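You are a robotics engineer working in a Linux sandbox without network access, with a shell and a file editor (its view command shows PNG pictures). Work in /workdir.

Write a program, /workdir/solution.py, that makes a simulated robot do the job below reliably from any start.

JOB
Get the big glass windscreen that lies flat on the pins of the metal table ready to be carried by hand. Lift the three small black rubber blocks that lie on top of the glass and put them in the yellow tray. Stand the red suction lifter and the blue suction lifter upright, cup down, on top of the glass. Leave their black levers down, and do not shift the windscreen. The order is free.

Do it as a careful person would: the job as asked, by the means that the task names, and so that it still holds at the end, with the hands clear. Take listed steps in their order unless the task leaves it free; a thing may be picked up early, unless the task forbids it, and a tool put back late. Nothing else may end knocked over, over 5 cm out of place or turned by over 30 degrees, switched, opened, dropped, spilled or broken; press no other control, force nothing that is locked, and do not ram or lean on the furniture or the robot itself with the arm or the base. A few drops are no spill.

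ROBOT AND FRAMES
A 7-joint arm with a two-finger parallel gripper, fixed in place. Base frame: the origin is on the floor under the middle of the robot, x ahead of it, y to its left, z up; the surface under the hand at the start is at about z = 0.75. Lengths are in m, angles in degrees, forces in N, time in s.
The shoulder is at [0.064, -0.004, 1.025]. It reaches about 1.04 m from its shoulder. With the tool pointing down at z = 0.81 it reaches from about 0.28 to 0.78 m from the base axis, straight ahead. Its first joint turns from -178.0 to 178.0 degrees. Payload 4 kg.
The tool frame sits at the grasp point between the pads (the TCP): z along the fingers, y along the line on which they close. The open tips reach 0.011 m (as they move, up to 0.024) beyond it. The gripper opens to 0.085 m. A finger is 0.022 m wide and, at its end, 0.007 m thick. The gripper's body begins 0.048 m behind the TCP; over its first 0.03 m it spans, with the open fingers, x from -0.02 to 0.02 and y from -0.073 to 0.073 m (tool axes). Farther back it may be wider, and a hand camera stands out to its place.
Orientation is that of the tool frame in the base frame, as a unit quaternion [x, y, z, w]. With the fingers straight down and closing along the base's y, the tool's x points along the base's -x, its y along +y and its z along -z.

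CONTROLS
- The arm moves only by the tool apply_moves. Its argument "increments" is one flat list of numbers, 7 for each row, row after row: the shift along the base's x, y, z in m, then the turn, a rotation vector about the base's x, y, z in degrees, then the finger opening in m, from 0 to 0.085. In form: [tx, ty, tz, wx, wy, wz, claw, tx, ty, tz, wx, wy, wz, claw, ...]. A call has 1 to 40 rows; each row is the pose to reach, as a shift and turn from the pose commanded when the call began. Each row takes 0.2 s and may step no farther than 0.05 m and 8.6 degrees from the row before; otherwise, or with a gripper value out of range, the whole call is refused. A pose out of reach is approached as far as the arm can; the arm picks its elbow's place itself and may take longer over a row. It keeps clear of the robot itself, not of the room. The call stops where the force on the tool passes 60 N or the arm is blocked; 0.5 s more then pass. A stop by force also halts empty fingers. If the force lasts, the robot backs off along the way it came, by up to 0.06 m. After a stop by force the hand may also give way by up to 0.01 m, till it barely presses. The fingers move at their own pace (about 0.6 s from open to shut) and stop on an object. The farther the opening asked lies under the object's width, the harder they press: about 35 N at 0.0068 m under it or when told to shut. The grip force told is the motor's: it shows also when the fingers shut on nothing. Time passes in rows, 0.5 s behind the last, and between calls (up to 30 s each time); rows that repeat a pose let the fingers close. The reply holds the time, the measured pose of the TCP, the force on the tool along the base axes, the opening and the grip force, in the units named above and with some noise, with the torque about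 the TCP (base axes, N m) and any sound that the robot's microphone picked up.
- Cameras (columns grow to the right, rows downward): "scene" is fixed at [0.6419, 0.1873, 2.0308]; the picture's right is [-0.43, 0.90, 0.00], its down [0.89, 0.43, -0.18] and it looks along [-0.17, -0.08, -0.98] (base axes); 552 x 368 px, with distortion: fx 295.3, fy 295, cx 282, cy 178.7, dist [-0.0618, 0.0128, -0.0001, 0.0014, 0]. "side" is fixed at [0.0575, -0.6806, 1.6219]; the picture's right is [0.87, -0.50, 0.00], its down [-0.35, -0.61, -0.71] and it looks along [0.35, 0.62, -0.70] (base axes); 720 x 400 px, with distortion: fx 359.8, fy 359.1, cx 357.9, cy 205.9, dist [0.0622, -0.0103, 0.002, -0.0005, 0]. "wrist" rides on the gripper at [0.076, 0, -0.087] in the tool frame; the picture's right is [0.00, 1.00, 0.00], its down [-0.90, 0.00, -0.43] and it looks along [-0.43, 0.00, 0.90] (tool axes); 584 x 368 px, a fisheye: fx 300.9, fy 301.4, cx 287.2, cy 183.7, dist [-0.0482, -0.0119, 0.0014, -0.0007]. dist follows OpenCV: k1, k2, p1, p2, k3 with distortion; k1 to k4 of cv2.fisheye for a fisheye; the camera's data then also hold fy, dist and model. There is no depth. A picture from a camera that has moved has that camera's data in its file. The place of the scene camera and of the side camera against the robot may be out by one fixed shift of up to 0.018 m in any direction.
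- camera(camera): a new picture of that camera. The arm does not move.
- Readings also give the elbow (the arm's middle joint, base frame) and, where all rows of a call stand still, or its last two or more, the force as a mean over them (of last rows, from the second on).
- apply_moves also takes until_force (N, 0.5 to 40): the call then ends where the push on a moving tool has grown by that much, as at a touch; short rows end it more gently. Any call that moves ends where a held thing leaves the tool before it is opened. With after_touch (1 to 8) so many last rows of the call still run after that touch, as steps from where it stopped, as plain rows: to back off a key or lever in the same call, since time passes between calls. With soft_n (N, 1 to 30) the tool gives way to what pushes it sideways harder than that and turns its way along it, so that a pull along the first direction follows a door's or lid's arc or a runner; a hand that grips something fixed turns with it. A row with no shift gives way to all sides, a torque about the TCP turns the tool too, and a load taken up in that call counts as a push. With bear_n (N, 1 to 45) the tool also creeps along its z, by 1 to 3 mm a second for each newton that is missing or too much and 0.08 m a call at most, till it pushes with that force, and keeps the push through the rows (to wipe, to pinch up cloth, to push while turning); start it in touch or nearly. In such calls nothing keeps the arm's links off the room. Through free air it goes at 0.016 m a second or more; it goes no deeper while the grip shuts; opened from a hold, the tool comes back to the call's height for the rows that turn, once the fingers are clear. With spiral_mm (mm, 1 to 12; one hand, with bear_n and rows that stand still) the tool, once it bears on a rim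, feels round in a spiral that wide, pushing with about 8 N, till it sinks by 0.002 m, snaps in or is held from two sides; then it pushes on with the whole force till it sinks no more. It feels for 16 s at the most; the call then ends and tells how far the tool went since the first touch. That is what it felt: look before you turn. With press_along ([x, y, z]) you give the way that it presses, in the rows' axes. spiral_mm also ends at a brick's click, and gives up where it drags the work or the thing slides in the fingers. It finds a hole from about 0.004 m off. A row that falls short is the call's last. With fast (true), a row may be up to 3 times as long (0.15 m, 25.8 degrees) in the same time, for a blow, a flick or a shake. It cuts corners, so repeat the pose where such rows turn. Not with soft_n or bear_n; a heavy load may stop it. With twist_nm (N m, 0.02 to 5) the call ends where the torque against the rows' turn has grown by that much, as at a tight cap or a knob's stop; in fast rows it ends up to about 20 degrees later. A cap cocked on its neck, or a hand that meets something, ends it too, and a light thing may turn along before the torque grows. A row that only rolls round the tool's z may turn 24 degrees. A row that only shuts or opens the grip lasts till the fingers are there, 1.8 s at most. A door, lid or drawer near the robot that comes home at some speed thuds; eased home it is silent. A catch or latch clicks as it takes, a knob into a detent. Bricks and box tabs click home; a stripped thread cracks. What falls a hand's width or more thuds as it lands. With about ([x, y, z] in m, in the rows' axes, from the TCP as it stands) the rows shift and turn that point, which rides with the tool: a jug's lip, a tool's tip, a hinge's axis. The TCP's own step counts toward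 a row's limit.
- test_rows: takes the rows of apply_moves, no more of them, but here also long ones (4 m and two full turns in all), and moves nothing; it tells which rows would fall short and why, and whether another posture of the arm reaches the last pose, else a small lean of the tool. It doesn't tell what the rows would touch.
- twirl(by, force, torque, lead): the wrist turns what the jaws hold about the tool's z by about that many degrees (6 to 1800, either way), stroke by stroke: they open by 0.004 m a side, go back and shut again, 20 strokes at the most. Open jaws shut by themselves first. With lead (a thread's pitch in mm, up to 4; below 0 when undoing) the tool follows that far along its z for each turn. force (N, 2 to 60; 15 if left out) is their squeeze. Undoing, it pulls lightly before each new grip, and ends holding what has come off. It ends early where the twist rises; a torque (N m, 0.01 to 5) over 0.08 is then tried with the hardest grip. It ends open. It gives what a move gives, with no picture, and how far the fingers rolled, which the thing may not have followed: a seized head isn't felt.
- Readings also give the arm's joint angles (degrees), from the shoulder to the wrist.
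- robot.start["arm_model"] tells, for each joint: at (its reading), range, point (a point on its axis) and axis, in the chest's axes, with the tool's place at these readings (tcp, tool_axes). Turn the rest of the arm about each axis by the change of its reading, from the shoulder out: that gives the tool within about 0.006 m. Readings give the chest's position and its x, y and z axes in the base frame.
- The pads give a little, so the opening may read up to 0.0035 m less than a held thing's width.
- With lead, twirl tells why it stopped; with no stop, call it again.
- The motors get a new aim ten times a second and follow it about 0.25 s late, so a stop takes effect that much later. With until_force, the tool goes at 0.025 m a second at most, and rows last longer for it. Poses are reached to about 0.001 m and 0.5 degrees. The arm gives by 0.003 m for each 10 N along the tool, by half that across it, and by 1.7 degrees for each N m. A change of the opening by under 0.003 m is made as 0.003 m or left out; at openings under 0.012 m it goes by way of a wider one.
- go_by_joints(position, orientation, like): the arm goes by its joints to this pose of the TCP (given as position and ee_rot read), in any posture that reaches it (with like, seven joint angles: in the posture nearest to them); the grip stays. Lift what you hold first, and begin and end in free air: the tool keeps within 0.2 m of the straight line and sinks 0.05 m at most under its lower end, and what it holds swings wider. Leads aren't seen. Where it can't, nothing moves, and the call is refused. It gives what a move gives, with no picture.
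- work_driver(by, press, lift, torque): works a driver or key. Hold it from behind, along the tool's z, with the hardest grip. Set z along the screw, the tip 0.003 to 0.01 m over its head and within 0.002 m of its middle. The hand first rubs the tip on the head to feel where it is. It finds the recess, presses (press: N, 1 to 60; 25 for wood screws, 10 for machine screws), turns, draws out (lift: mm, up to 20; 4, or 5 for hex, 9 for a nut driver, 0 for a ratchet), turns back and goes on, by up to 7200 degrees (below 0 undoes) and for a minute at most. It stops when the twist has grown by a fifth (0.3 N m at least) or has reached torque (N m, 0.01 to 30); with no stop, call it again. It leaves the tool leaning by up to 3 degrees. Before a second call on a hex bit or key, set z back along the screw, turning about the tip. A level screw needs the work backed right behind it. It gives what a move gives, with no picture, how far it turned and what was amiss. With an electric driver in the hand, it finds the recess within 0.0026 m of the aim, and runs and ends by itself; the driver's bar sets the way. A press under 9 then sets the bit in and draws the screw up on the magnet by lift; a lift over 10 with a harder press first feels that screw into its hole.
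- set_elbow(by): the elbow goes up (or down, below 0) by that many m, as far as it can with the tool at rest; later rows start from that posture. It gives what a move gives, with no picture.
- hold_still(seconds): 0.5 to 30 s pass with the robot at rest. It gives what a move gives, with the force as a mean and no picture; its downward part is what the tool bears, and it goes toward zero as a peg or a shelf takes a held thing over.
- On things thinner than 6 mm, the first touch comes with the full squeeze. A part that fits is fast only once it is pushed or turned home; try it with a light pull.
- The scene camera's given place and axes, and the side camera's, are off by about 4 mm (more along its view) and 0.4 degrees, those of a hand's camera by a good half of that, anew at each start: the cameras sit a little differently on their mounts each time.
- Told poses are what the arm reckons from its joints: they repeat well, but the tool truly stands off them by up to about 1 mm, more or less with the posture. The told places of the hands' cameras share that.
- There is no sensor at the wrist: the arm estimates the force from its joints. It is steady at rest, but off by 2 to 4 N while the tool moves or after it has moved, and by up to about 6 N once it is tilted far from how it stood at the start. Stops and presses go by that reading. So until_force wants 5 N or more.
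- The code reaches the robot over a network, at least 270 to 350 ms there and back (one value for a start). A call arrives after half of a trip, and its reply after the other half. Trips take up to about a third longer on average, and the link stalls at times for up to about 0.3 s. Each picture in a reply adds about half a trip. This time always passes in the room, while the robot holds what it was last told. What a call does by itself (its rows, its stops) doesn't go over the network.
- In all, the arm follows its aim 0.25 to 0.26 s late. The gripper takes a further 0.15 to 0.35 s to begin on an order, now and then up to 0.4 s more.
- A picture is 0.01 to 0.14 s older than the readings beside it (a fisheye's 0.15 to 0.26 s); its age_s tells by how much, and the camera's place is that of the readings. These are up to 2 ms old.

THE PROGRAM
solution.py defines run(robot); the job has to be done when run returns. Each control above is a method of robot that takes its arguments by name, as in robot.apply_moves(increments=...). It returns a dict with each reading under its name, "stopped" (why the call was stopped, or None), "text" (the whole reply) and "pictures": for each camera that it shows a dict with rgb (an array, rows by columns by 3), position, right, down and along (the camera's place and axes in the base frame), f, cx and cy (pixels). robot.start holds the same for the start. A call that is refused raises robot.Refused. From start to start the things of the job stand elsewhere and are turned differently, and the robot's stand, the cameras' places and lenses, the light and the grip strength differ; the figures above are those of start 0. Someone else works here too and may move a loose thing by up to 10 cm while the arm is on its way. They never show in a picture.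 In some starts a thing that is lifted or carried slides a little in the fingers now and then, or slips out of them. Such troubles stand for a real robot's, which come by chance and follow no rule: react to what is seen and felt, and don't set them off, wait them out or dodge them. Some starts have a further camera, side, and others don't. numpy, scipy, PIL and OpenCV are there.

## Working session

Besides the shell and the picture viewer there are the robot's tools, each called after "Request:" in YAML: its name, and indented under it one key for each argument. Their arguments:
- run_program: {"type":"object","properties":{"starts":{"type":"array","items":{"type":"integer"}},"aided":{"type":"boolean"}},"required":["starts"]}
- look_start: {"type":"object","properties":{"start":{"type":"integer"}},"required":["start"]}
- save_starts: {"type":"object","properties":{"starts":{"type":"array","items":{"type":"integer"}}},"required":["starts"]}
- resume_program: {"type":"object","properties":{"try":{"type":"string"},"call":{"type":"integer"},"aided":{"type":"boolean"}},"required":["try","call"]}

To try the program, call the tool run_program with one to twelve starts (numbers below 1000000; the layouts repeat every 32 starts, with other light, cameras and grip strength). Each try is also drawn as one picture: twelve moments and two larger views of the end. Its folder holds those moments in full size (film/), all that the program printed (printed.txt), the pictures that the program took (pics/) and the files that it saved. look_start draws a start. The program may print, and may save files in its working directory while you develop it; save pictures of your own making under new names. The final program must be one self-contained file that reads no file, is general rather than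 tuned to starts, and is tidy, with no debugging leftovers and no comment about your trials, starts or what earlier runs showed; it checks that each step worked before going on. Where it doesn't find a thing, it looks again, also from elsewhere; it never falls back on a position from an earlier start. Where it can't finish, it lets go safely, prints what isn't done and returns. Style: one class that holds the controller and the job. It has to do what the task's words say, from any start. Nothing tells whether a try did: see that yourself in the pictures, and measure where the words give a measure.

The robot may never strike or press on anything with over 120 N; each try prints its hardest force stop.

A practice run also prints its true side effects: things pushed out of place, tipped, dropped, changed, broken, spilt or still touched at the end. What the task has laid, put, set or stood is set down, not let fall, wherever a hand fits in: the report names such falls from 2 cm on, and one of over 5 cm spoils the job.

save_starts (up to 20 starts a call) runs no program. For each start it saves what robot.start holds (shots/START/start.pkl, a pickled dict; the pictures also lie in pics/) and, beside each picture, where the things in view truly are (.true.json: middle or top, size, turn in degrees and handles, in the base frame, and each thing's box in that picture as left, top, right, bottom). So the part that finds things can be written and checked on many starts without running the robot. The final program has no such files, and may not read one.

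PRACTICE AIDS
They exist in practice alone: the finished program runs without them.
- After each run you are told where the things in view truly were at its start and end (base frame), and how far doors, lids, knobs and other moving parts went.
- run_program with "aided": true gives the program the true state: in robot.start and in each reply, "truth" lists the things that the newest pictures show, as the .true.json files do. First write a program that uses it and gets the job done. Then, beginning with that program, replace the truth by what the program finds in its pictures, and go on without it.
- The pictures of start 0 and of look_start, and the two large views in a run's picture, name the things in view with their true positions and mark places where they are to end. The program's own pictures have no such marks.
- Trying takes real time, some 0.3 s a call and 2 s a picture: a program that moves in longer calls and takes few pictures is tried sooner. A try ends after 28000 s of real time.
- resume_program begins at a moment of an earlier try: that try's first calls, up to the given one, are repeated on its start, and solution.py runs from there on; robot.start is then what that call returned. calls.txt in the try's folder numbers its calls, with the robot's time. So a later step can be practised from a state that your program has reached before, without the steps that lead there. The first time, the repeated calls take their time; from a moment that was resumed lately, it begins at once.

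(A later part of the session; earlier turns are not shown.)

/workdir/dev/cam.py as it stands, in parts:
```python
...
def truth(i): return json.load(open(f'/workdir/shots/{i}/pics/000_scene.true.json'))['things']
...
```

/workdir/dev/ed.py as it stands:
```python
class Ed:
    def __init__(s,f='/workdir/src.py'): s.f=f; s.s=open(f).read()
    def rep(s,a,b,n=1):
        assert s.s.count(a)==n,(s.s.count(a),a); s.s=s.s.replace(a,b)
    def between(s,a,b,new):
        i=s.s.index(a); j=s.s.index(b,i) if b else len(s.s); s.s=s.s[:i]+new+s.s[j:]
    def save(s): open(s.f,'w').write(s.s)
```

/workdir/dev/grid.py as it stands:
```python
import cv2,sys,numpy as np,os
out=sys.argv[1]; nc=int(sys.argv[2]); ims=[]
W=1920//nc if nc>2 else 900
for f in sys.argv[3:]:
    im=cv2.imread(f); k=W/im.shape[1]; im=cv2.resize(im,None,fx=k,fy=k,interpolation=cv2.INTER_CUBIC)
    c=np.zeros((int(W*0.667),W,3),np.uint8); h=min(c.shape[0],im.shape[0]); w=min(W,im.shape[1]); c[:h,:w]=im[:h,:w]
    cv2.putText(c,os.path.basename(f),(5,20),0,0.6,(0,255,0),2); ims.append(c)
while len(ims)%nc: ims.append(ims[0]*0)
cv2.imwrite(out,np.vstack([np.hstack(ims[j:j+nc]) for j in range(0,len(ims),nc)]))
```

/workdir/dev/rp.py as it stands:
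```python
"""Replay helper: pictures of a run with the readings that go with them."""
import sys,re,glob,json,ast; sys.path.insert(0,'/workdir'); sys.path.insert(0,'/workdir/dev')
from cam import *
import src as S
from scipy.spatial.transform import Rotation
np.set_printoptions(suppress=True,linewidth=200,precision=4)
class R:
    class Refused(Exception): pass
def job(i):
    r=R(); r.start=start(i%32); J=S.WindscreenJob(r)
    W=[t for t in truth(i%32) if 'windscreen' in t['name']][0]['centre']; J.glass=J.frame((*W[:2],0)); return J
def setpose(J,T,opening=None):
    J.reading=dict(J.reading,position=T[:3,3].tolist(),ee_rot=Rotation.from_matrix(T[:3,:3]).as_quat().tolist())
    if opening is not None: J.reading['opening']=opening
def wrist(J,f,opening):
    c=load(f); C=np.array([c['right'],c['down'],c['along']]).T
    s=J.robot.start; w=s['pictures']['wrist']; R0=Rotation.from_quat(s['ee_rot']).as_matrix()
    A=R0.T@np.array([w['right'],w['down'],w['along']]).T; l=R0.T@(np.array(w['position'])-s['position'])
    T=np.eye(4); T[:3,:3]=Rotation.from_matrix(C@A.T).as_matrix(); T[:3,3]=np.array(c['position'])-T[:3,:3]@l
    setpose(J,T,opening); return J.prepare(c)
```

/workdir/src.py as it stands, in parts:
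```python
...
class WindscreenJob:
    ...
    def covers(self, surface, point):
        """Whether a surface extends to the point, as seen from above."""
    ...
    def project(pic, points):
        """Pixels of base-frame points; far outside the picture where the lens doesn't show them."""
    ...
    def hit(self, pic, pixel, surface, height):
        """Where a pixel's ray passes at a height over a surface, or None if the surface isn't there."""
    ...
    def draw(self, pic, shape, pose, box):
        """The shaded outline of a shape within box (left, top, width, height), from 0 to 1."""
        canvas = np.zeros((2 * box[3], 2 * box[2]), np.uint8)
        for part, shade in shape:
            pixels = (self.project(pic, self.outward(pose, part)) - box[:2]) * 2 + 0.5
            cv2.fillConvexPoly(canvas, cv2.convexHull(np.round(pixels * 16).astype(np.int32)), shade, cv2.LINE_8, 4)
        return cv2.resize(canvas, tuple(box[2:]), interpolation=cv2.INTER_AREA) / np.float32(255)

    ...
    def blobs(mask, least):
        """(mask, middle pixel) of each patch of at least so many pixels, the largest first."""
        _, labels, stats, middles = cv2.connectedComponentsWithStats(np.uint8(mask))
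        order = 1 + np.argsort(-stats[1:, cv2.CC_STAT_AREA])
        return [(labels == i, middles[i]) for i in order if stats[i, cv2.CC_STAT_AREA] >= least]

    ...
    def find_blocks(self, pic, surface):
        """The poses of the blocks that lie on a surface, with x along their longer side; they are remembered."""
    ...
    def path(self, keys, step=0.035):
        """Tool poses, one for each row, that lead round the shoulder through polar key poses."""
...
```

```bash
cd /workdir; for k in 5 6 7 8 9 10 11 12; do echo == $k; grep "Trying\|Done\|Not done" runs/006_start$k/printed.txt | head -12; done; n=$(grep -n "slipped" runs/006_start10/printed.txt | head -1 | cut -d: -f1); sed -n "$((n-16)),$((n+8))p" runs/006_start10/printed.txt | cut -c1-300;  grep -n -B8 -A3 "Trying" runs/006_start9/printed.txt | cut -c1-260 | head -70
```

```text
== 5
Done: the blocks lie in the tray and both lifters stand on the glass.
== 6
Trying again: the red lifter slipped out of the fingers.
Done: the blocks lie in the tray and both lifters stand on the glass.
== 7
Trying again: the red lifter slipped out of the fingers.
Trying again: the red lifter slipped out of the fingers.
Done: the blocks lie in the tray and both lifters stand on the glass.
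== 8
Done: the blocks lie in the tray and both lifters stand on the glass.
== 9
Trying again: the block isn't where it was.
Trying again: the block isn't where it was.
Trying again: the block isn't where it was.
Trying again: the block isn't where it was.
Trying again: the block isn't where it was.
Trying again: the block isn't where it was.
Trying again: the block isn't where it was.
Trying again: the block isn't where it was.
Done: the blocks lie in the tray and both lifters stand on the glass.
== 10
Trying again: the red lifter isn't where it was.
Trying again: the blue lifter slipped out of the fingers.
Trying again: the blue lifter wasn't found.
Trying again: the blue lifter wasn't found.
Trying again: the blue lifter wasn't found.
Trying again: the blue lifter wasn't found.
Trying again: the blue lifter wasn't found.
Trying again: the blue lifter wasn't found.
Trying again: the blue lifter wasn't found.
Trying again: the blue lifter wasn't found.
Trying again: the blue lifter wasn't found.
Trying again: the blue lifter wasn't found.
== 11
Done: the blocks lie in the tray and both lifters stand on the glass.
== 12
Done: the blocks lie in the tray and both lifters stand on the glass.
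[192]   see tray False [([0.3126, 0.2305, 0.75], 104.4, 0.66, 0.08)]
[192]   see red True [([0.8052, 0.3098, 0.75], 166.1, 0.578, 1.0), ([0.7699, 0.2976, 0.9744], -151.0, 0.976, 1.0)]
[198]   at [0.3494, -0.3694, 0.9805] F [1.6, 0.4, 0.0] o 0.0459 0.0 q [-47.4, 26.4, 16.6, 86.2, -17.4, 72.0, 112.4] apply_moves {} {}
[198]   see blue True [([0.3803, -0.3394, 0.75], 138.1, 0.952, 1.0)]
[198] choice blue [-46.56, 0.47, 0.83, 0.54, 22.68, -19.64] [-2.03, 0.77, 1.06, -48.0, 24.5, -17.5]
[204]   at [0.3258, -0.3418, 0.9293] F [0.7, 0.6, -1.6] o 0.0521 0.1 q [-50.8, 21.1, 28.2, 116.1, -52.7, 52.8, 66.8] apply_moves {} {}
[204]   see blue True [([0.3857, -0.3397, 0.75], 138.0, 0.95, 1.0)]
[204] choice blue [-46.11, 0.47, 0.83, -0.03, 22.68, -19.64] [-2.03, 0.77, 1.06, -48.0, 24.5, -17.5]
[207]   at [0.3671, -0.3406, 0.8693] F [0.7, -0.8, -0.9] o 0.0521 0.1 q [-49.6, 29.4, 23.0, 117.2, -63.2, 45.3, 73.2] apply_moves {} {}
[207]   see blue True [([0.384, -0.3393, 0.75], 136.9, 0.951, 0.88)]
[210]   at [0.3854, -0.3394, 0.8344] F [-0.1, 0.2, -1.7] o 0.0521 0.0 q [-48.4, 34.3, 21.3, 117.9, -71.2, 41.8, 78.6] apply_moves {'until_force': 9.0} {}
[212]   at [0.385, -0.3396, 0.8345] F [-0.78, -0.2, -1.7] o 0.0216 30.2 q [-48.5, 34.2, 21.3, 118.0, -71.3, 41.7, 78.8] apply_moves {} {}
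[214]   at [0.3856, -0.3394, 0.864] F [1.6, -0.4, -6.3] o 0.0216 29.7 q [-46.8, 30.5, 23.4, 116.6, -65.4, 44.0, 71.9] apply_moves {} {}
        truth in hand suction lifter [-0.0113  0.014   0.03  ] 1 [0.779, 0.879]
[214] choice blue None [-2.05, 0.77, 1.06, -47.85, 24.46, -17.33]
[218]   at [0.4449, -0.3312, 1.1141] F [1.1, -0.1, -0.9] o 0.0 22.0 q [-32.9, 14.1, 29.8, 86.6, -35.5, 70.1, 22.7] apply_moves {} {'stopped': 'stopped in row 15: the held thing left the tool; the commanded pose is now the measured one', 'heard': 'thud', 'stopped in row 15': 'the held thing left the 
Trying again: the blue lifter slipped out of the fingers.
[219]   at [0.4016, -0.2939, 1.2001] F [2.3, 0.1, -1.6] o 0.0428 0.0 q [-18.0, 8.2, 28.6, 72.0, -5.6, 85.5, 4.6] apply_moves {} {'heard': 'thud, thud, thud, click'}
[222]   at [0.4016, -0.2936, 1.1996] F [0.9, 0.2, -1.4] o 0.0428 0.1 q [-40.6, 8.3, 0.1, 71.1, 0.3, 85.5, -0.2] go_by_joints {} {}
[224]   at [0.3967, -0.3219, 0.9809] F [0.9, -1.0, -1.2] o 0.0428 0.0 q [-49.4, 19.6, -1.7, 96.0, -6.9, 57.1, 40.6] apply_moves {} {}
[224]   see tray True [([0.3379, 0.1322, 0.75], 97.9, 0.953, 0.89), ([0.1101, -0.5525, 0.75], 172.4, 0.709, 0.16)]
[230]   at [0.3413, 0.1616, 1.051] F [0.5, -0.5, -0.7] o 0.0428 0.0 q [6.4, -2.2, -28.4, 108.4, 6.3, 65.9, -40.9] apply_moves {} {}
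[230]   see tray True [([0.3351, 0.1265, 0.75], 99.5, 0.95, 0.99)]
[234]   at [0.3428, 0.5096, 1.051] F [1.0, -0.2, -2.4] o 0.0428 0.0 q [51.2, 39.7, -33.6, 54.8, 30.4, 88.9, -81.3] apply_moves {} {}
[234]   see tray True [([0.339, 0.1264, 0.75], 99.5, 0.949, 1.0)]
117-[121]   at [0.5993, 0.0907, 1.1974] F [0.7, 0.4, 1.1] o 0.0304 0.1 q [4.7, 29.5, -16.3, 41.0, 12.6, 101.2, -21.3] apply_moves {} {}
118-[121]   see tray False [([0.3102, -0.0021, 0.75], 132.9, 0.664, 0.16)]
119-[121]   see blue False [([0.3335, -0.2421, 0.75], 122.0, 0.271, 0.61), ([0.354, -0.2865, 0.75], 68.4, 0.161, 0.98)]
120-[121]   see blocks glass 1 [([0.6338, 0.0705, 0.9768], 2.8, 0.937, 1.0), ([0.6339, 0.0697, 0.9768], -6.2, 0.818, 1.0), ([0.63, 0.071, 0.9768], 173.7, 0.664, 1.0)]
121-[121] choice block [7.01, 0.57, 1.0, -4.25, 0.53, -10.03] [9.19, 0.26, 0.78, 82.29, 0.0, -10.0]
122-[124]   at [0.6149, 0.0689, 1.092] F [-0.6, -0.2, 0.9] o 0.0465 0.1 q [-3.1, 28.3, -18.5, 62.9, 9.7, 80.1, -10.9] apply_moves {} {}
123-[124]   see tray False [([0.3034, -0.0222, 0.75], -136.6, 0.948, 0.49)]
124-[124]   see blocks glass 0 []
125:Trying again: the block isn't where it was.
126-[127]   at [0.5061, 0.0555, 1.1992] F [0.5, 0.4, 0.1] o 0.0465 0.1 q [-9.1, 9.0, -20.2, 71.2, 4.1, 85.1, -3.1] apply_moves {} {}
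127-[129]   at [0.5066, 0.0556, 1.2002] F [0.4, -0.3, 1.4] o 0.0465 0.1 q [3.7, 8.4, -4.1, 71.1, 0.8, 85.5, -0.5] go_by_joints {} {}
128-[132]   at [0.2691, 0.0153, 1.0107] F [1.4, -1.0, 0.5] o 0.0465 0.0 q [4.8, -15.0, -9.1, 126.3, 7.3, 64.2, -66.5] apply_moves {} {}
--
131-[136]   at [0.5995, 0.0918, 1.197] F [-0.2, -0.6, 0.3] o 0.0465 0.1 q [8.1, 28.9, -7.3, 41.2, 7.1, 100.8, -19.2] apply_moves {} {}
132-[136]   see tray False [([0.3266, -0.0165, 0.75], 133.7, 0.913, 0.24)]
133-[136]   see blue False [([0.3343, -0.239, 0.75], 119.1, 0.32, 0.51), ([0.3301, -0.2734, 0.75], 93.0, 0.236, 0.57)]
134-[136]   see blocks glass 1 [([0.6338, 0.0703, 0.9768], 2.6, 0.951, 1.0)]
135-[136] choice block [6.99, 0.57, 1.0, -4.46, 0.53, -10.02] [8.94, 0.26, 0.78, 82.22, 0.0, -10.0]
136-[139]   at [0.6147, 0.068, 1.0923] F [-0.4, -0.2, -0.1] o 0.0465 0.2 q [1.5, 27.2, -9.7, 63.8, 5.0, 79.1, -7.7] apply_moves {} {}
137-[139]   see tray False [([0.3041, -0.023, 0.75], -136.8, 0.949, 0.5)]
138-[139]   see blocks glass 0 [([0.6331, 0.0697, 0.9768], 179.6, 0.842, 1.0), ([0.6348, 0.0695, 0.9768], 170.6, 0.71, 1.0), ([0.6348, 0.0711, 0.9768], 2.8, 0.792, 1.0)]
139:Trying again: the block isn't where it was.
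140-[142]   at [0.5061, 0.0552, 1.2009] F [-0.1, -0.5, 0.1] o 0.0465 0.1 q [-1.8, 8.7, -11.0, 70.7, 2.2, 85.8, -1.7] apply_moves {} {}
141-[143]   at [0.5065, 0.0549, 1.1998] F [0.0, -0.3, 0.1] o 0.0465 0.0 q [6.6, 8.4, -0.3, 71.0, 0.1, 85.7, 0.0] go_by_joints {} {}
142-[146]   at [0.2645, 0.0056, 1.0108] F [0.4, -0.9, 0.3] o 0.0465 0.1 q [2.8, -18.3, -6.3, 128.4, 5.6, 62.3, -46.0] apply_moves {} {}
--
146-[150]   at [0.6001, 0.0916, 1.1979] F [0.2, -0.7, 1.0] o 0.0465 0.1 q [8.9, 28.9, -5.7, 40.9, 6.5, 100.9, -18.8] apply_moves {} {}
147-[150]   see tray False [([0.3276, -0.0185, 0.75], 132.9, 0.935, 0.25)]
148-[150]   see blue False [([0.3285, -0.2435, 0.75], 121.7, 0.317, 0.46), ([0.3266, -0.2749, 0.75], 94.6, 0.235, 0.55)]
149-[150]   see blocks glass 1 [([0.6335, 0.0702, 0.9768], 1.8, 0.948, 1.0), ([0.6343, 0.0699, 0.9768], -6.5, 0.826, 1.0), ([0.6308, 0.0708, 0.9768], -6.7, 0.669, 1.0)]
150-[150] choice block [6.99, 0.57, 1.0, -5.2, 0.54, -10.02] [9.06, 0.26, 0.78, 82.15, 0.0, -10.0]
151-[153]   at [0.6144, 0.0685, 1.0913] F [-0.2, 0.3, -0.7] o 0.0465 0.1 q [2.8, 27.3, -7.9, 63.4, 4.6, 79.6, -8.2] apply_moves {} {}
152-[153]   see tray False [([0.3045, -0.0226, 0.75], -136.6, 0.949, 0.48)]
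153-[153]   see blocks glass 0 [([0.6334, 0.0695, 0.9768], 179.3, 0.83, 1.0), ([0.6351, 0.0694, 0.9768], 169.5, 0.697, 1.0), ([0.6362, 0.0716, 0.9768], 1.1, 0.813, 1.0)]
154:Trying again: the block isn't where it was.
155-[156]   at [0.5059, 0.0549, 1.2003] F [0.9, 0.4, 0.4] o 0.0465 0.1 q [-0.8, 8.5, -9.4, 71.0, 1.6, 85.5, -1.0] apply_moves {} {}
156-[158]   at [0.5065, 0.055, 1.2003] F [1.4, 0.6, 0.4] o 0.0465 0.0 q [4.8, 8.4, -2.4, 70.9, 0.3, 85.7, 0.1] go_by_joints {} {}
157-[160]   at [0.2651, 0.0068, 1.0105] F [0.5, -0.8, 0.2] o 0.0465 0.0 q [3.6, -18.1, -5.9, 128.3, 5.7, 62.3, -46.6] apply_moves {} {}
--
161-[165]   at [0.6005, 0.0917, 1.1977] F [0.9, -0.1, 0.3] o 0.0465 0.0 q [9.1, 29.0, -5.1, 40.8, 5.9, 101.0, -18.5] apply_moves {} {}
162-[165]   see tray False [([0.3283, -0.0189, 0.75], 133.1, 0.937, 0.25)]
163-[165]   see blue False [([0.335, -0.2378, 0.75], 118.2, 0.313, 0.49), ([0.3424, -0.2836, 0.75], 67.0, 0.184, 0.76)]
164-[165]   see blocks glass 1 [([0.6335, 0.0705, 0.9768], 2.8, 0.952, 1.0)]
165-[165] choice block [7.01, 0.57, 1.0, -4.26, 0.53, -10.03] [9.18, 0.26, 0.78, 82.1, -0.0, -10.0]
166-[168]   at [0.6131, 0.0683, 1.0917] F [0.1, -1.7, 1.1] o 0.0465 0.0 q [2.9, 27.0, -7.5, 63.9, 4.0, 79.3, -6.9] apply_moves {} {}
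167-[168]   see tray False [([0.3045, -0.0226, 0.75], -136.5, 0.951, 0.53)]
168-[168]   see blocks glass 0 [([0.6336, 0.07, 0.9768], 179.9, 0.832, 1.0), ([0.6347, 0.0697, 0.9768], 169.9, 0.702, 1.0), ([0.6358, 0.0723, 0.9769], 1.5, 0.82, 1.0)]
169:Trying again: the block isn't where it was.
170-[170]   at [0.507, 0.0548, 1.1998] F [0.1, 0.1, -0.1] o 0.0465 0.0 q [-0.1, 8.7, -8.7, 70.8, 1.8, 85.6, -1.0] apply_moves {} {}
171-[172]   at [0.5064, 0.0554, 1.1996] F [0.0, 0.2, -0.1] o 0.0465 0.1 q [4.7, 8.5, -2.8, 71.0, 0.7, 85.7, -0.1] go_by_joints {} {}
172-[176]   at [0.3022, 0.3825, 0.9809] F [0.7, 0.1, 0.0] o 0.0465 0.1 q [56.8, 23.1, -11.1, 91.2, 15.9, 67.0, -96.8] apply_moves {} {}
--
240-[262]   see blue False [([0.8334, -0.2021, 0.75], 50.7, 0.795, 0.95), ([0.7808, -0.0715, 0.9729], 13.9, 0.947, 0.46)]
241-[262]   see blocks glass 1 [([0.6336, 0.0697, 0.9768], -0.4, 0.956, 1.0)]
242-[262] choice block [6.95, 0.57, 1.0, -7.35, 0.54, -10.0] [8.97, 0.26, 0.78, 82.11, 0.0, -10.0]
243-[265]   at [0.625, 0.0691, 1.0314] F [1.0, 0.6, 0.9] o 0.0465 0.0 q [-7.5, 32.2, -27.0, 69.7, 17.0, 72.0, -18.8] apply_moves {} {}
244-[265]   see tray False [([0.2197, 0.0213, 0.75], 178.2, 0.847, 0.28)]
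245-[265]   see red False [([0.8008, 0.5486, 0.75], -102.7, 0.852, 0.34), ([0.7577, 0.2866, 0.9728], 39.1, 0.991, 0.13)]
246-[265]   see blue False [([0.8387, -0.2438, 0.75], 26.7, 0.86, 0.67), ([0.78, -0.0724, 0.9729], 86.3, 0.971, 0.31)]
247-[265]   see blocks glass 0 [([0.6406, 0.0783, 0.9769], 81.6, 0.669, 1.0), ([0.6426, 0.0786, 0.9769], 82.6, 0.635, 1.0), ([0.6382, 0.0713, 0.9768], 2.9, 0.79, 1.0)]
248:Trying again: the block isn't where it was.
249-[268]   at [0.5066, 0.0541, 1.2011] F [0.5, -0.2, -1.1] o 0.0465 0.0 q [-17.5, 10.0, -30.5, 70.5, 6.0, 85.5, -4.6] apply_moves {} {}
250-[271]   at [0.5065, 0.0546, 1.2005] F [0.2, -0.3, -0.3] o 0.0465 0.1 q [6.1, 8.2, -0.7, 71.1, 0.1, 85.5, 0.2] go_by_joints {} {}
251-[274]   at [0.2647, 0.0064, 1.0102] F [0.5, -1.2, 0.9] o 0.0465 0.0 q [2.5, -17.9, -6.8, 128.2, 5.5, 62.5, -46.4] apply_moves {} {}
--
257-[278]   see blue False [([0.8202, -0.1756, 0.75], 74.2, 0.81, 0.91), ([0.7807, -0.0723, 0.9729], 0.6, 0.966, 0.43)]
258-[278]   see blocks glass 1 [([0.6337, 0.0704, 0.9768], 2.7, 0.949, 1.0), ([0.6337, 0.07, 0.9768], -4.4, 0.819, 1.0), ([0.6322, 0.0706, 0.9768], 173.8, 0.676, 1.0), ([0.7966, -0.1696, 0.9671], -1.0, 0.981, 0.41)]
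259-[278] choice block [7.0, 0.57, 1.0, -4.33, 0.53, -10.02] [9.18, 0.26, 0.78, 82.22, -0.0, -10.0]
260-[281]   at [0.6138, 0.0678, 1.0918] F [0.3, 0.3, 0.6] o 0.0465 0.0 q [2.2, 27.4, -8.6, 63.3, 4.7, 79.8, -7.4] apply_moves {} {}
261-[281]   see tray False [([0.3038, -0.0221, 0.75], -136.7, 0.949, 0.53)]
```

```bash
cd /workdir && for k in 6 7; do grep -n -B6 -A8 "slipped" runs/006_start$k/printed.txt | grep -v "see tray\|choice" | cut -c1-250; done; echo; for d in runs/005_start[134] runs/006_start*; do echo $d; grep "truth in hand suction" $d/printed.txt | awk '{$1=$2=$3=$4=$5="";print}' | tr '\n' ';' | sed 's/  */ /g' | cut -c1-700; echo; done
```

```text
164-[171]   at [0.4202, 0.4628, 0.8352] F [-1.5, 0.0, -1.2] o 0.0524 0.1 q [48.4, 45.8, -27.3, 95.1, 68.1, 49.2, -110.3] apply_moves {'until_force': 9.0} {}
165-[173]   at [0.4207, 0.4621, 0.8354] F [-1.31, -2.24, 0.61] o 0.0216 39.3 q [48.3, 45.7, -27.2, 95.2, 68.2, 49.2, -110.4] apply_moves {} {}
166-[175]   at [0.4198, 0.4639, 0.8644] F [-1.2, -1.1, -4.1] o 0.0216 38.7 q [47.5, 43.2, -28.8, 93.8, 64.7, 51.6, -106.1] apply_moves {} {}
167-        truth in hand suction lifter [-0.022  -0.0005  0.0305] 0 [0.779, 0.876]
169-[177]   at [0.42, 0.4626, 0.9724] F [-0.6, -0.9, -0.9] o 0.0 31.3 q [44.1, 35.2, -34.7, 86.3, 54.6, 62.2, -92.2] apply_moves {} {'stopped': 'stopped in row 6: the held thing left the tool; the commanded pose is now the measured one', 'stopped in 
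170:Trying again: the red lifter slipped out of the fingers.
171-[180]   at [0.3365, 0.3549, 1.2002] F [-0.3, 0.8, -1.5] o 0.0423 0.1 q [7.1, 16.4, -64.6, 70.0, 19.3, 87.6, -14.8] apply_moves {} {}
172-[184]   at [0.3363, 0.3545, 1.2] F [-1.9, 0.2, -0.3] o 0.0423 0.0 q [49.6, 8.5, -2.7, 70.9, 0.3, 85.8, 0.0] go_by_joints {} {}
173-[187]   at [0.4136, 0.4154, 0.9803] F [0.3, -0.9, 0.1] o 0.0423 0.0 q [42.3, 29.3, -6.1, 81.0, -3.4, 61.4, 36.2] apply_moves {} {}
175-[187]   see red True [([0.4484, 0.4771, 0.75], 5.0, 0.976, 1.0)]
177-[192]   at [0.3942, 0.473, 0.9305] F [-1.0, 0.0, -0.3] o 0.0524 0.0 q [90.1, 36.6, 35.1, 91.2, 7.6, 41.4, -63.6] apply_moves {} {}
154-[158]   at [0.4038, 0.3968, 0.8352] F [0.2, 0.7, 0.5] o 0.0524 0.0 q [15.2, 40.9, -28.0, 107.1, -21.7, 21.9, -99.7] apply_moves {'until_force': 9.0} {}
155-[160]   at [0.4036, 0.3969, 0.8355] F [-0.39, 0.7, 0.8] o 0.0216 32.7 q [15.2, 40.8, -28.0, 107.1, -21.7, 21.9, -99.7] apply_moves {} {}
156-[161]   at [0.4043, 0.3964, 0.865] F [1.3, 0.7, -3.0] o 0.0216 32.6 q [15.6, 37.1, -27.1, 105.8, -21.9, 26.4, -101.3] apply_moves {} {}
157-        truth in hand suction lifter [ 0.0152 -0.0001  0.0339] 0 [0.779, 0.876]
159-[163]   at [0.4041, 0.3964, 0.972] F [1.0, 0.7, 0.1] o 0.0 25.7 q [15.4, 26.3, -26.7, 98.2, -19.7, 43.0, -109.4] apply_moves {} {'stopped': 'stopped in row 6: the held thing left the tool; the commanded pose is now the measured one', 'stopped in 
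160:Trying again: the red lifter slipped out of the fingers.
161-[169]   at [0.3546, 0.3399, 1.2] F [0.5, 0.8, -0.3] o 0.0428 0.1 q [13.2, 12.7, -48.1, 70.0, 12.3, 86.5, -9.6] apply_moves {} {}
162-[172]   at [0.355, 0.3398, 1.2] F [1.0, 1.2, 0.3] o 0.0428 0.1 q [47.2, 8.5, -1.9, 70.8, 0.2, 85.9, 0.1] go_by_joints {} {}
163-[174]   at [0.3952, 0.3492, 0.9804] F [0.7, -0.4, 1.6] o 0.0428 0.0 q [37.5, 21.8, -6.6, 93.0, -4.1, 57.2, 37.7] apply_moves {} {}
165-[174]   see red True [([0.4079, 0.426, 0.75], -84.0, 0.987, 1.0)]
167-[177]   at [0.4135, 0.3718, 0.9299] F [0.7, 0.3, 0.8] o 0.052 0.0 q [15.2, 28.6, -21.7, 103.2, -26.7, 38.5, 82.0] apply_moves {} {}
168-[177]   see red True [([0.4068, 0.4249, 0.75], -83.5, 0.991, 1.0)]
--
172-[184]   at [0.4069, 0.4253, 0.8342] F [-0.2, 0.1, 0.5] o 0.052 0.1 q [21.3, 41.6, -23.2, 103.3, -26.5, 23.9, 82.9] apply_moves {'until_force': 9.0} {}
173-[186]   at [0.4076, 0.4253, 0.8349] F [0.97, 0.63, 0.69] o 0.0216 32.8 q [21.3, 41.5, -23.1, 103.2, -26.5, 23.9, 82.9] apply_moves {} {}
174-[187]   at [0.407, 0.4253, 0.8644] F [-0.2, 0.7, -2.9] o 0.0216 32.6 q [21.8, 38.0, -22.3, 102.1, -25.8, 28.1, 80.5] apply_moves {} {}
175-        truth in hand suction lifter [-0.0227 -0.0007  0.0289] 0 [0.779, 0.877]
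177-[192]   at [0.5139, 0.3996, 1.1131] F [1.0, 1.0, 0.3] o 0.0 26.2 q [23.8, 25.6, -11.1, 69.1, -17.5, 65.3, 50.9] apply_moves {} {'stopped': 'stopped in row 16: the held thing left the tool; the commanded pose is now the measured one', 'heard': 'th
178:Trying again: the red lifter slipped out of the fingers.
179-[194]   at [0.3971, 0.2972, 1.2005] F [1.9, 0.4, 0.8] o 0.0424 0.1 q [38.4, 8.4, -3.3, 70.9, 0.3, 85.7, -0.3] apply_moves {} {}
180-[195]   at [0.3973, 0.2973, 1.2001] F [1.9, 0.2, 0.7] o 0.0424 0.0 q [38.3, 8.5, -3.3, 70.8, 0.3, 85.8, -0.2] go_by_joints {} {}
181-[198]   at [0.4672, 0.39, 0.9803] F [0.6, 0.5, 0.1] o 0.0424 0.1 q [49.1, 31.7, 3.6, 76.4, 4.6, 64.0, -36.7] apply_moves {} {}
183-[198]   see red False [([0.4086, 0.3064, 0.75], -141.8, 0.994, 0.54)]
184-[198]   see blue False [([0.3481, -0.1891, 0.75], -49.3, 0.972, 0.39)]
185-[198]   see red True [([0.4105, 0.3013, 0.75], -145.2, 0.974, 1.0)]
186-[201]   at [0.3669, 0.2804, 0.9814] F [1.4, 1.8, 1.2] o 0.0424 0.1 q [43.7, 12.0, -1.1, 106.5, 4.4, 51.9, -21.2] apply_moves {} {}

runs/005_start1
 [-0.0194 -0.0008 0.031 ] 0 [0.78, 0.877]; [-0.02 -0.0001 0.0303] 1 [1.028, 1.127]; [-0.0192 0.0004 0.0306] 2 [1.023, 1.124]; [-0.0192 0.0011 0.0301] 2 [0.972, 1.074]; [-0.0192 0.0063 0.0311] 0 [0.78, 0.877]; [-0.0187 0.0061 0.0307] 0 [1.027, 1.125]; [-0.0187 0.0056 0.0308] 3 [1.02, 1.122]; [-0.0188 0.0059 0.0309] 2 [0.97, 1.072];

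runs/005_start3
 [-0.019 0.0006 0.0305] 0 [0.78, 0.878]; [-0.0193 0.0007 0.0309] 0 [0.781, 0.878]; [-0.022 -0.0002 0.0342] 3 [1.019, 1.124]; [-0.022 -0.0006 0.034 ] 1 [1.018, 1.119]; [-0.0221 -0. 0.0345] 1 [0.975, 1.075]; [-0.0162 -0.0004 0.0318] 0 [0.779, 0.877]; [-0.0153 0. 0.0321] 1 [1.025, 1.125]; [-0.0183 0.0024 0.0355] 2 [1.014, 1.118]; [-0.0177 0.0027 0.0361] 2 [0.973, 1.076];

runs/005_start4
 [-0.0112 0.0114 0.0327] 0 [0.779, 0.876]; [-0.012 0.0134 0.0327] 0 [1.027, 1.125]; [-0.0108 0.0142 0.034 ] 3 [1.017, 1.123]; [-0.0109 0.0137 0.0344] 3 [0.969, 1.074]; [-0.0224 0.0007 0.0284] 0 [0.78, 0.877]; [-0.0211 0.001 0.0278] 1 [1.027, 1.126]; [-0.0216 0.0008 0.0284] 3 [1.02, 1.125]; [-0.021 0.0008 0.0285] 2 [0.969, 1.073];

runs/006_start10
 [-0.0187 -0.0007 0.0304] 0 [0.78, 0.877]; [-0.0234 0.0012 0.0375] 4 [1.01, 1.119]; [-0.023 0.0007 0.0378] 4 [0.972, 1.08]; [-0.0113 0.014 0.03 ] 1 [0.779, 0.879];

runs/006_start11
 [-0.0201 0.0001 0.0308] 0 [0.78, 0.877]; [-0.0194 -0.0006 0.0306] 0 [1.028, 1.126]; [-0.0192 -0.0006 0.0305] 3 [1.019, 1.123]; [-0.0195 -0.0002 0.0305] 3 [0.969, 1.073]; [-0.0101 0.0114 0.0331] 0 [0.779, 0.877]; [-0.009 0.0108 0.0329] 1 [1.027, 1.127]; [-0.0101 0.0109 0.0334] 3 [1.018, 1.124]; [-0.0097 0.0119 0.033 ] 3 [0.968, 1.074];

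runs/006_start12
 [-0.0204 0.0007 0.0307] 0 [0.78, 0.877]; [-0.0205 0.0003 0.0306] 1 [1.027, 1.126]; [-0.0203 -0.0005 0.0301] 3 [1.019, 1.123]; [-0.0204 -0.0003 0.0306] 2 [0.969, 1.073]; [0.0103 0.0087 0.0336] 0 [0.779, 0.877]; [0.0108 0.0084 0.0334] 1 [1.026, 1.126]; [0.0114 0.0086 0.0336] 2 [1.02, 1.123]; [0.0116 0.0087 0.0335] 2 [0.969, 1.073];

runs/006_start5
 [-0.0152 0.0094 0.0302] 0 [0.78, 0.878]; [-0.0157 0.0097 0.0309] 1 [1.028, 1.126]; [-0.0157 0.0096 0.0307] 2 [1.021, 1.124]; [-0.0159 0.0095 0.0301] 2 [0.971, 1.074]; [-0.0184 -0. 0.0314] 0 [0.78, 0.877]; [-0.0188 -0.0006 0.031 ] 1 [1.027, 1.126]; [-0.0179 -0.0007 0.0316] 3 [1.02, 1.123]; [-0.0181 -0.0015 0.0309] 3 [0.97, 1.072];

runs/006_start6
 [-0.022 -0.0005 0.0305] 0 [0.779, 0.876]; [-0.021 -0.0002 0.03 ] 0 [0.779, 0.877]; [-0.0215 -0.0007 0.03 ] 1 [1.028, 1.127]; [-0.0202 -0.0004 0.0297] 3 [1.019, 1.124]; [-0.0199 -0.0007 0.0301] 3 [0.969, 1.073]; [-0.0165 0.0038 0.0327] 0 [0.78, 0.877]; [-0.0166 0.0036 0.0319] 1 [1.026, 1.126]; [-0.0185 0.0035 0.0317] 3 [1.02, 1.124]; [-0.0181 0.0041 0.0324] 3 [0.969, 1.073];

runs/006_start7
 [ 0.0152 -0.0001 0.0339] 0 [0.779, 0.876]; [-0.0227 -0.0007 0.0289] 0 [0.779, 0.877]; [-0.0176 -0.0145 0.0297] 0 [0.78, 0.877]; [-0.0177 -0.0142 0.0293] 1 [1.028, 1.126]; [-0.0168 -0.0145 0.03 ] 2 [1.022, 1.124]; [-0.0175 -0.0143 0.0294] 2 [0.971, 1.074]; [0.0081 0.0145 0.0323] 0 [0.78, 0.877]; [0.0086 0.014 0.0316] 1 [1.027, 1.126]; [0.0082 0.014 0.0319] 3 [1.019, 1.124]; [0.0086 0.0143 0.0325] 3 [0.969, 1.074];

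runs/006_start8
 [ 0.0199 -0.0051 0.0295] 0 [0.78, 0.878]; [ 0.0191 -0.005 0.03 ] 1 [1.028, 1.126]; [ 0.0187 -0.0065 0.0293] 2 [1.022, 1.124]; [ 0.0186 -0.0056 0.0297] 2 [0.972, 1.074]; [-0.0144 0.0051 0.0328] 0 [0.779, 0.877]; [-0.0145 0.005 0.0331] 1 [1.025, 1.125]; [-0.0145 0.0046 0.0332] 3 [1.019, 1.124]; [-0.0139 0.0046 0.0327] 2 [0.969, 1.073];

runs/006_start9
 [-0.0172 0.0107 0.0302] 0 [0.78, 0.877]; [-0.0169 0.0103 0.0297] 1 [1.027, 1.126]; [-0.0177 0.0103 0.0303] 2 [1.021, 1.122]; [-0.0175 0.0105 0.0298] 2 [0.97, 1.072]; [-0.0173 0.0046 0.0323] 0 [0.779, 0.877]; [-0.018 0.0047 0.0325] 1 [1.027, 1.126]; [-0.018 0.0044 0.0323] 3 [1.02, 1.123]; [-0.0173 0.0045 0.0324] 3 [0.97, 1.072];
```

```bash
cd /workdir && ls runs/006_start9/pics | grep png | sed -n 20,34p | tr '\n' ' '; cat runs/006_start10/calls.txt | sed -n 88,100p; ls runs/006_start10/film
```

```text
059_wrist.png 062_wrist.png 068_wrist.png 071_wrist.png 073_wrist.png 078_wrist.png 081_wrist.png 083_wrist.png 088_wrist.png 090_wrist.png 093_wrist.png 097_wrist.png 100_wrist.png 102_wrist.png 107_wrist.png 88 198.5 s apply_moves
89 198.8 s camera
90 203.8 s apply_moves
91 204.2 s camera
92 207.1 s apply_moves
93 207.4 s camera
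94 210.3 s apply_moves
95 212.2 s apply_moves
96 214.0 s apply_moves
97 217.8 s apply_moves
98 219.4 s apply_moves
99 221.7 s go_by_joints
100 224.1 s apply_moves
00_0s.png
01_42s.png
02_80s.png
03_121s.png
04_175s.png
05_237s.png
06_327s.png
07_434s.png
08_571s.png
09_650s.png
10_741s.png
11_798s.png
```

```bash
cd /workdir && P=runs/006_start9/pics; python dev/grid.py /tmp/g.png 3 $P/059_wrist.png $P/062_wrist.png $P/071_wrist.png $P/073_wrist.png $P/083_wrist.png runs/006_start10/film/05_237s.png
```

```text
(no output)
```

View /tmp/g.png

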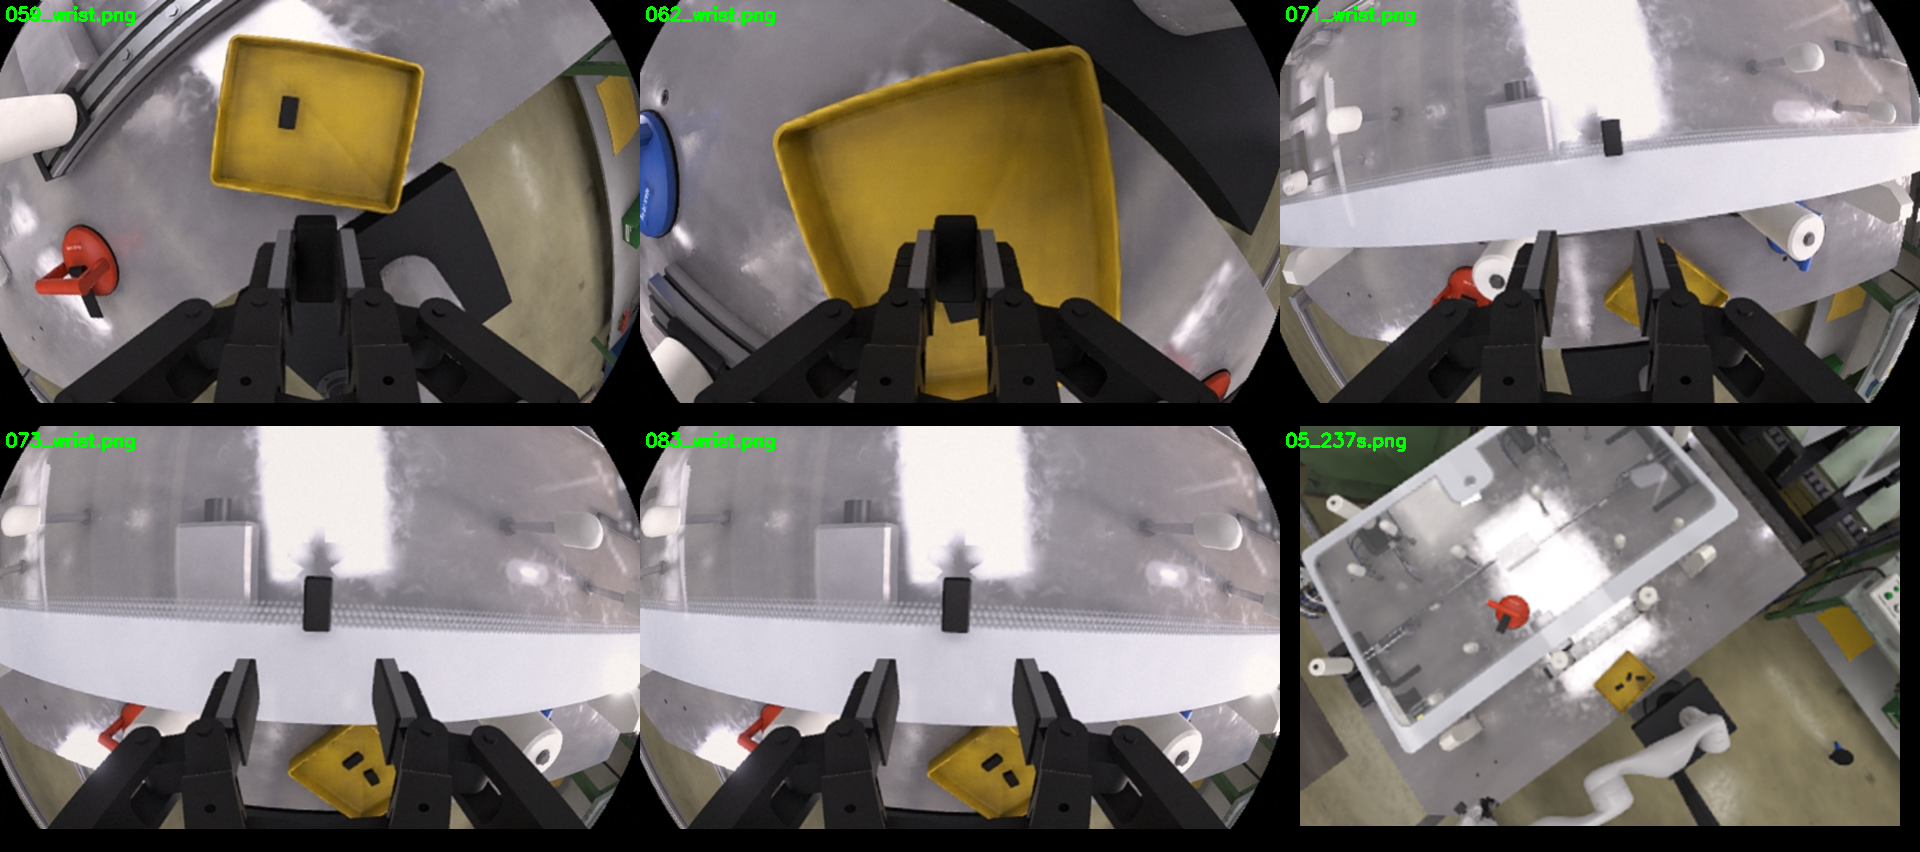

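```bash
cd /workdir/dev && python - <<'EOF'
from ed import Ed
e=Ed()
e.between('        for patch, middle in self.blobs(dark > 0.5, 12):','            fits = []\n            for size','''        for patch, _ in self.blobs(dark > 0.5, 12):
            level = np.percentile(value[patch], 25)
            if level > 95 or lifters[patch].mean() > 0.1:
                continue
            black = np.clip((level + 85 - value) / 40, 0, 1)
            seen = np.float32(np.minimum(dark, black) * cv2.dilate(np.uint8(patch), np.ones((3, 3))))
            point = self.hit(pic, np.argwhere(seen > 0.5).mean(0)[::-1], surface, height / 2)
            if point is None or (surface == "table" and self.covers("tray", point)):
                continue
            if not 0.3 < seen.sum() * (np.linalg.norm(point - pic["position"]) / pic["f"]) ** 2 / (length * width) < 2.2:
                continue
''')
e.save()
EOF
cat > t6.py <<'EOF'
from rp import *
import os
from multiprocessing import Pool
def one(d):
    k=int(d.split('start')[-1]); J=job(k); T=[t['centre'] for t in truth(k%32) if 'block' in t['name']]
    # map picture -> opening using the calls' times
    calls={int(l.split()[0]):float(l.split()[1]) for l in open(d+'/calls.txt') if l[0].isdigit()}
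    log=[(int(m.group(1)),float(m.group(2))) for m in re.finditer(r'\[(\d+)\]   at .* o ([\d.]+) ',open(d+'/printed.txt').read())]
    res=[]
    for f in sorted(glob.glob(d+'/pics/*_wrist.json'))[1:45]:
        n=int(os.path.basename(f)[:3]); t=calls.get(n,0); o=[o for tt,o in log if tt<=t+0.5]; 
        if not o: continue
        pic=wrist(J,f[:-5],o[-1])
        if pic['position'][0]<0.55 or pic['position'][2]<1.05: continue
        fits=[]; m=J.match
        J.match=lambda *a:(fits.append(m(*a)),fits[-1])[1]
        found=J.find_blocks(pic,'glass'); del J.match
        for p,ov,iv in fits:
            e=min(np.linalg.norm(p[:2,3]-np.array(c[:2])) for c in T)
            res.append((k,n,round(e,4),round(float(ov),3),round(float(iv),2),any(p is q for q in found)))
    return res
ds=glob.glob('/workdir/runs/006_start*')+glob.glob('/workdir/runs/005_start*')
with Pool(4) as p: res=sum(p.map(one,ds),[])
good=[r for r in res if r[2]<0.012 and r[5]]
print(len(good),np.percentile([r[3] for r in good],[0,5,50]),np.percentile([r[2] for r in good],[50,95,100]))
acc={(r[0],r[1]) for r in good}
print('false',[r for r in res if r[2]>=0.012 and r[5]])
print('weak',[r for r in res if r[2]<0.012 and r[4]>0.8 and r[3]<0.93 and r[5]])
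print('missed',sorted({(r[0],r[1]) for r in res if r[2]<0.012 and r[4]>0.8 and not any(q[:2]==r[:2] and abs(q[2]-r[2])<0.004 and q[5] for q in res)}))
print('near false',[r for r in res if r[2]>=0.012 and r[3]>0.85 and r[4]>0.8])
EOF
nproc; time python t6.py
```

```text
2
244 [0.902  0.9122 0.96  ] [0.0028 0.0055 0.0068]
false []
weak [(11, 16, np.float64(0.0043), 0.929, 1.0, True), (5, 13, np.float64(0.0008), 0.918, 1.0, True), (5, 16, np.float64(0.0004), 0.912, 1.0, True), (5, 18, np.float64(0.0014), 0.902, 1.0, True), (5, 37, np.float64(0.001), 0.921, 1.0, True), (5, 42, np.float64(0.001), 0.913, 1.0, True), (12, 5, np.float64(0.0018), 0.903, 1.0, True), (7, 5, np.float64(0.0008), 0.922, 1.0, True), (7, 13, np.float64(0.0038), 0.905, 1.0, True), (7, 37, np.float64(0.0043), 0.907, 1.0, True), (7, 42, np.float64(0.0032), 0.905, 1.0, True), (10, 5, np.float64(0.0027), 0.903, 1.0, True), (10, 13, np.float64(0.0025), 0.921, 1.0, True), (8, 5, np.float64(0.0016), 0.926, 1.0, True), (8, 16, np.float64(0.0025), 0.925, 1.0, True), (6, 18, np.float64(0.0022), 0.91, 1.0, True), (4, 5, np.float64(0.0035), 0.904, 1.0, True), (4, 5, np.float64(0.0058), 0.909, 1.0, True), (4, 13, np.float64(0.0035), 0.919, 1.0, True), (1, 5, np.float64(0.0024), 0.928, 1.0, True), (1, 14, np.float64(0.0013), 0.922, 1.0, True), (3, 13, np.float64(0.0016), 0.924, 1.0, True), (3, 16, np.float64(0.0013), 0.909, 1.0, True), (3, 18, np.float64(0.0022), 0.912, 1.0, True), (3, 37, np.float64(0.0016), 0.929, 1.0, True), (3, 42, np.float64(0.0008), 0.925, 1.0, True), (2, 5, np.float64(0.0037), 0.927, 1.0, True), (2, 13, np.float64(0.0031), 0.919, 1.0, True), (2, 16, np.float64(0.0051), 0.919, 1.0, True), (2, 18, np.float64(0.0048), 0.911, 1.0, True), (2, 37, np.float64(0.0028), 0.921, 1.0, True)]
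missed [(1, 41), (1, 44), (2, 18), (3, 5), (4, 16), (4, 44), (4, 47), (5, 16), (5, 18), (6, 41), (6, 43), (7, 18), (8, 16), (8, 42), (8, 45), (9, 16), (9, 24), (10, 18), (10, 42), (11, 5), (11, 43), (11, 46)]
near false [(10, 112, np.float64(0.4332), 0.867, 0.95, False), (10, 112, np.float64(0.43), 0.864, 0.86, False), (2, 5, np.float64(0.3668), 0.86, 1.0, False)]
real	0m20.249s
user	0m36.990s
sys	0m1.899s
```

```bash
cd /workdir/dev && cat > t7.py <<'EOF'
from rp import *
out=[]
for d,n,o in (('005_start4',44,.046),('005_start4',47,.046),('006_start6',41,.046),('006_start11',43,.046),('005_start1',41,.046),('006_start8',42,.046),('006_start5',16,.046),('006_start9',73,.046)):
    k=int(d.split('start')[-1]); J=job(k); pic=wrist(J,f'/workdir/runs/{d}/pics/{n:03d}_wrist',o)
    fits=[]; m=J.match
    J.match=lambda *a:(fits.append((m(*a),a[1],a[2])),fits[-1][0])[1]
    found=J.find_blocks(pic,'glass')
    print(d,n,[(f[0][0][:2,3].round(4).tolist(),round(float(f[0][1]),3)) for f in fits])
    done=[]
    for (p,ov,iv),seen,shape in fits:
        if any(s is seen for s in done): continue
        done.append(seen)
        u=J.project(pic,p[:3,3]).astype(int); box=np.array([u[0]-45,u[1]-45,90,90]); A=np.float32([[1,0,-box[0]],[0,1,-box[1]]])
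        im=cv2.warpAffine(pic['rgb'][:,:,::-1].copy(),A,(90,90)); s=cv2.warpAffine(seen,A,(90,90)); dr=J.draw(pic,shape,p,box)
        t=np.hstack([im,np.uint8(np.dstack([s*0,dr,s])*255)]); t=cv2.resize(t,None,fx=2,fy=2,interpolation=cv2.INTER_NEAREST); cv2.putText(t,f'{k} {n} {ov:.2f}',(2,14),0,0.5,(0,255,0),1); out.append(t)
while len(out)%5: out.append(out[0]*0)
cv2.imwrite('/tmp/g.png',np.vstack([np.hstack(out[j:j+5]) for j in range(0,len(out),5)]))
EOF
python t7.py
```

```text
005_start4 44 [([0.6523, -0.0299], 0.961), ([0.6142, -0.2463], 0.883), ([0.615, -0.2435], 0.854), ([0.6197, -0.22], 0.626)]
005_start4 47 [([0.6517, -0.031], 0.952), ([0.6142, -0.2463], 0.872), ([0.6141, -0.2442], 0.805), ([0.6196, -0.2344], 0.54)]
006_start6 41 [([0.6518, 0.171], 0.968), ([0.6122, -0.0483], 0.878), ([0.6128, -0.0443], 0.848), ([0.6259, -0.0196], 0.603)]
006_start11 43 [([0.6497, 0.1703], 0.963), ([0.6108, -0.0462], 0.889), ([0.6111, -0.0436], 0.858), ([0.6163, -0.0202], 0.628)]
005_start1 41 [([0.7017, 0.1697], 0.974), ([0.6611, -0.0503], 0.781), ([0.6633, -0.0458], 0.756), ([0.6628, -0.0373], 0.495)]
006_start8 42 [([0.6488, 0.2179], 0.971), ([0.6103, 0.0011], 0.615), ([0.6113, 0.0069], 0.592), ([0.6101, 0.0166], 0.388)]
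006_start5 16 [([0.7001, 0.1683], 0.971), ([0.6804, 0.0692], 0.939), ([0.681, 0.071], 0.963), ([0.6596, -0.0509], 0.912), ([0.6611, -0.0463], 0.884), ([0.6646, -0.0413], 0.604)]
006_start9 73 [([0.633, 0.0696], 0.982)]
```

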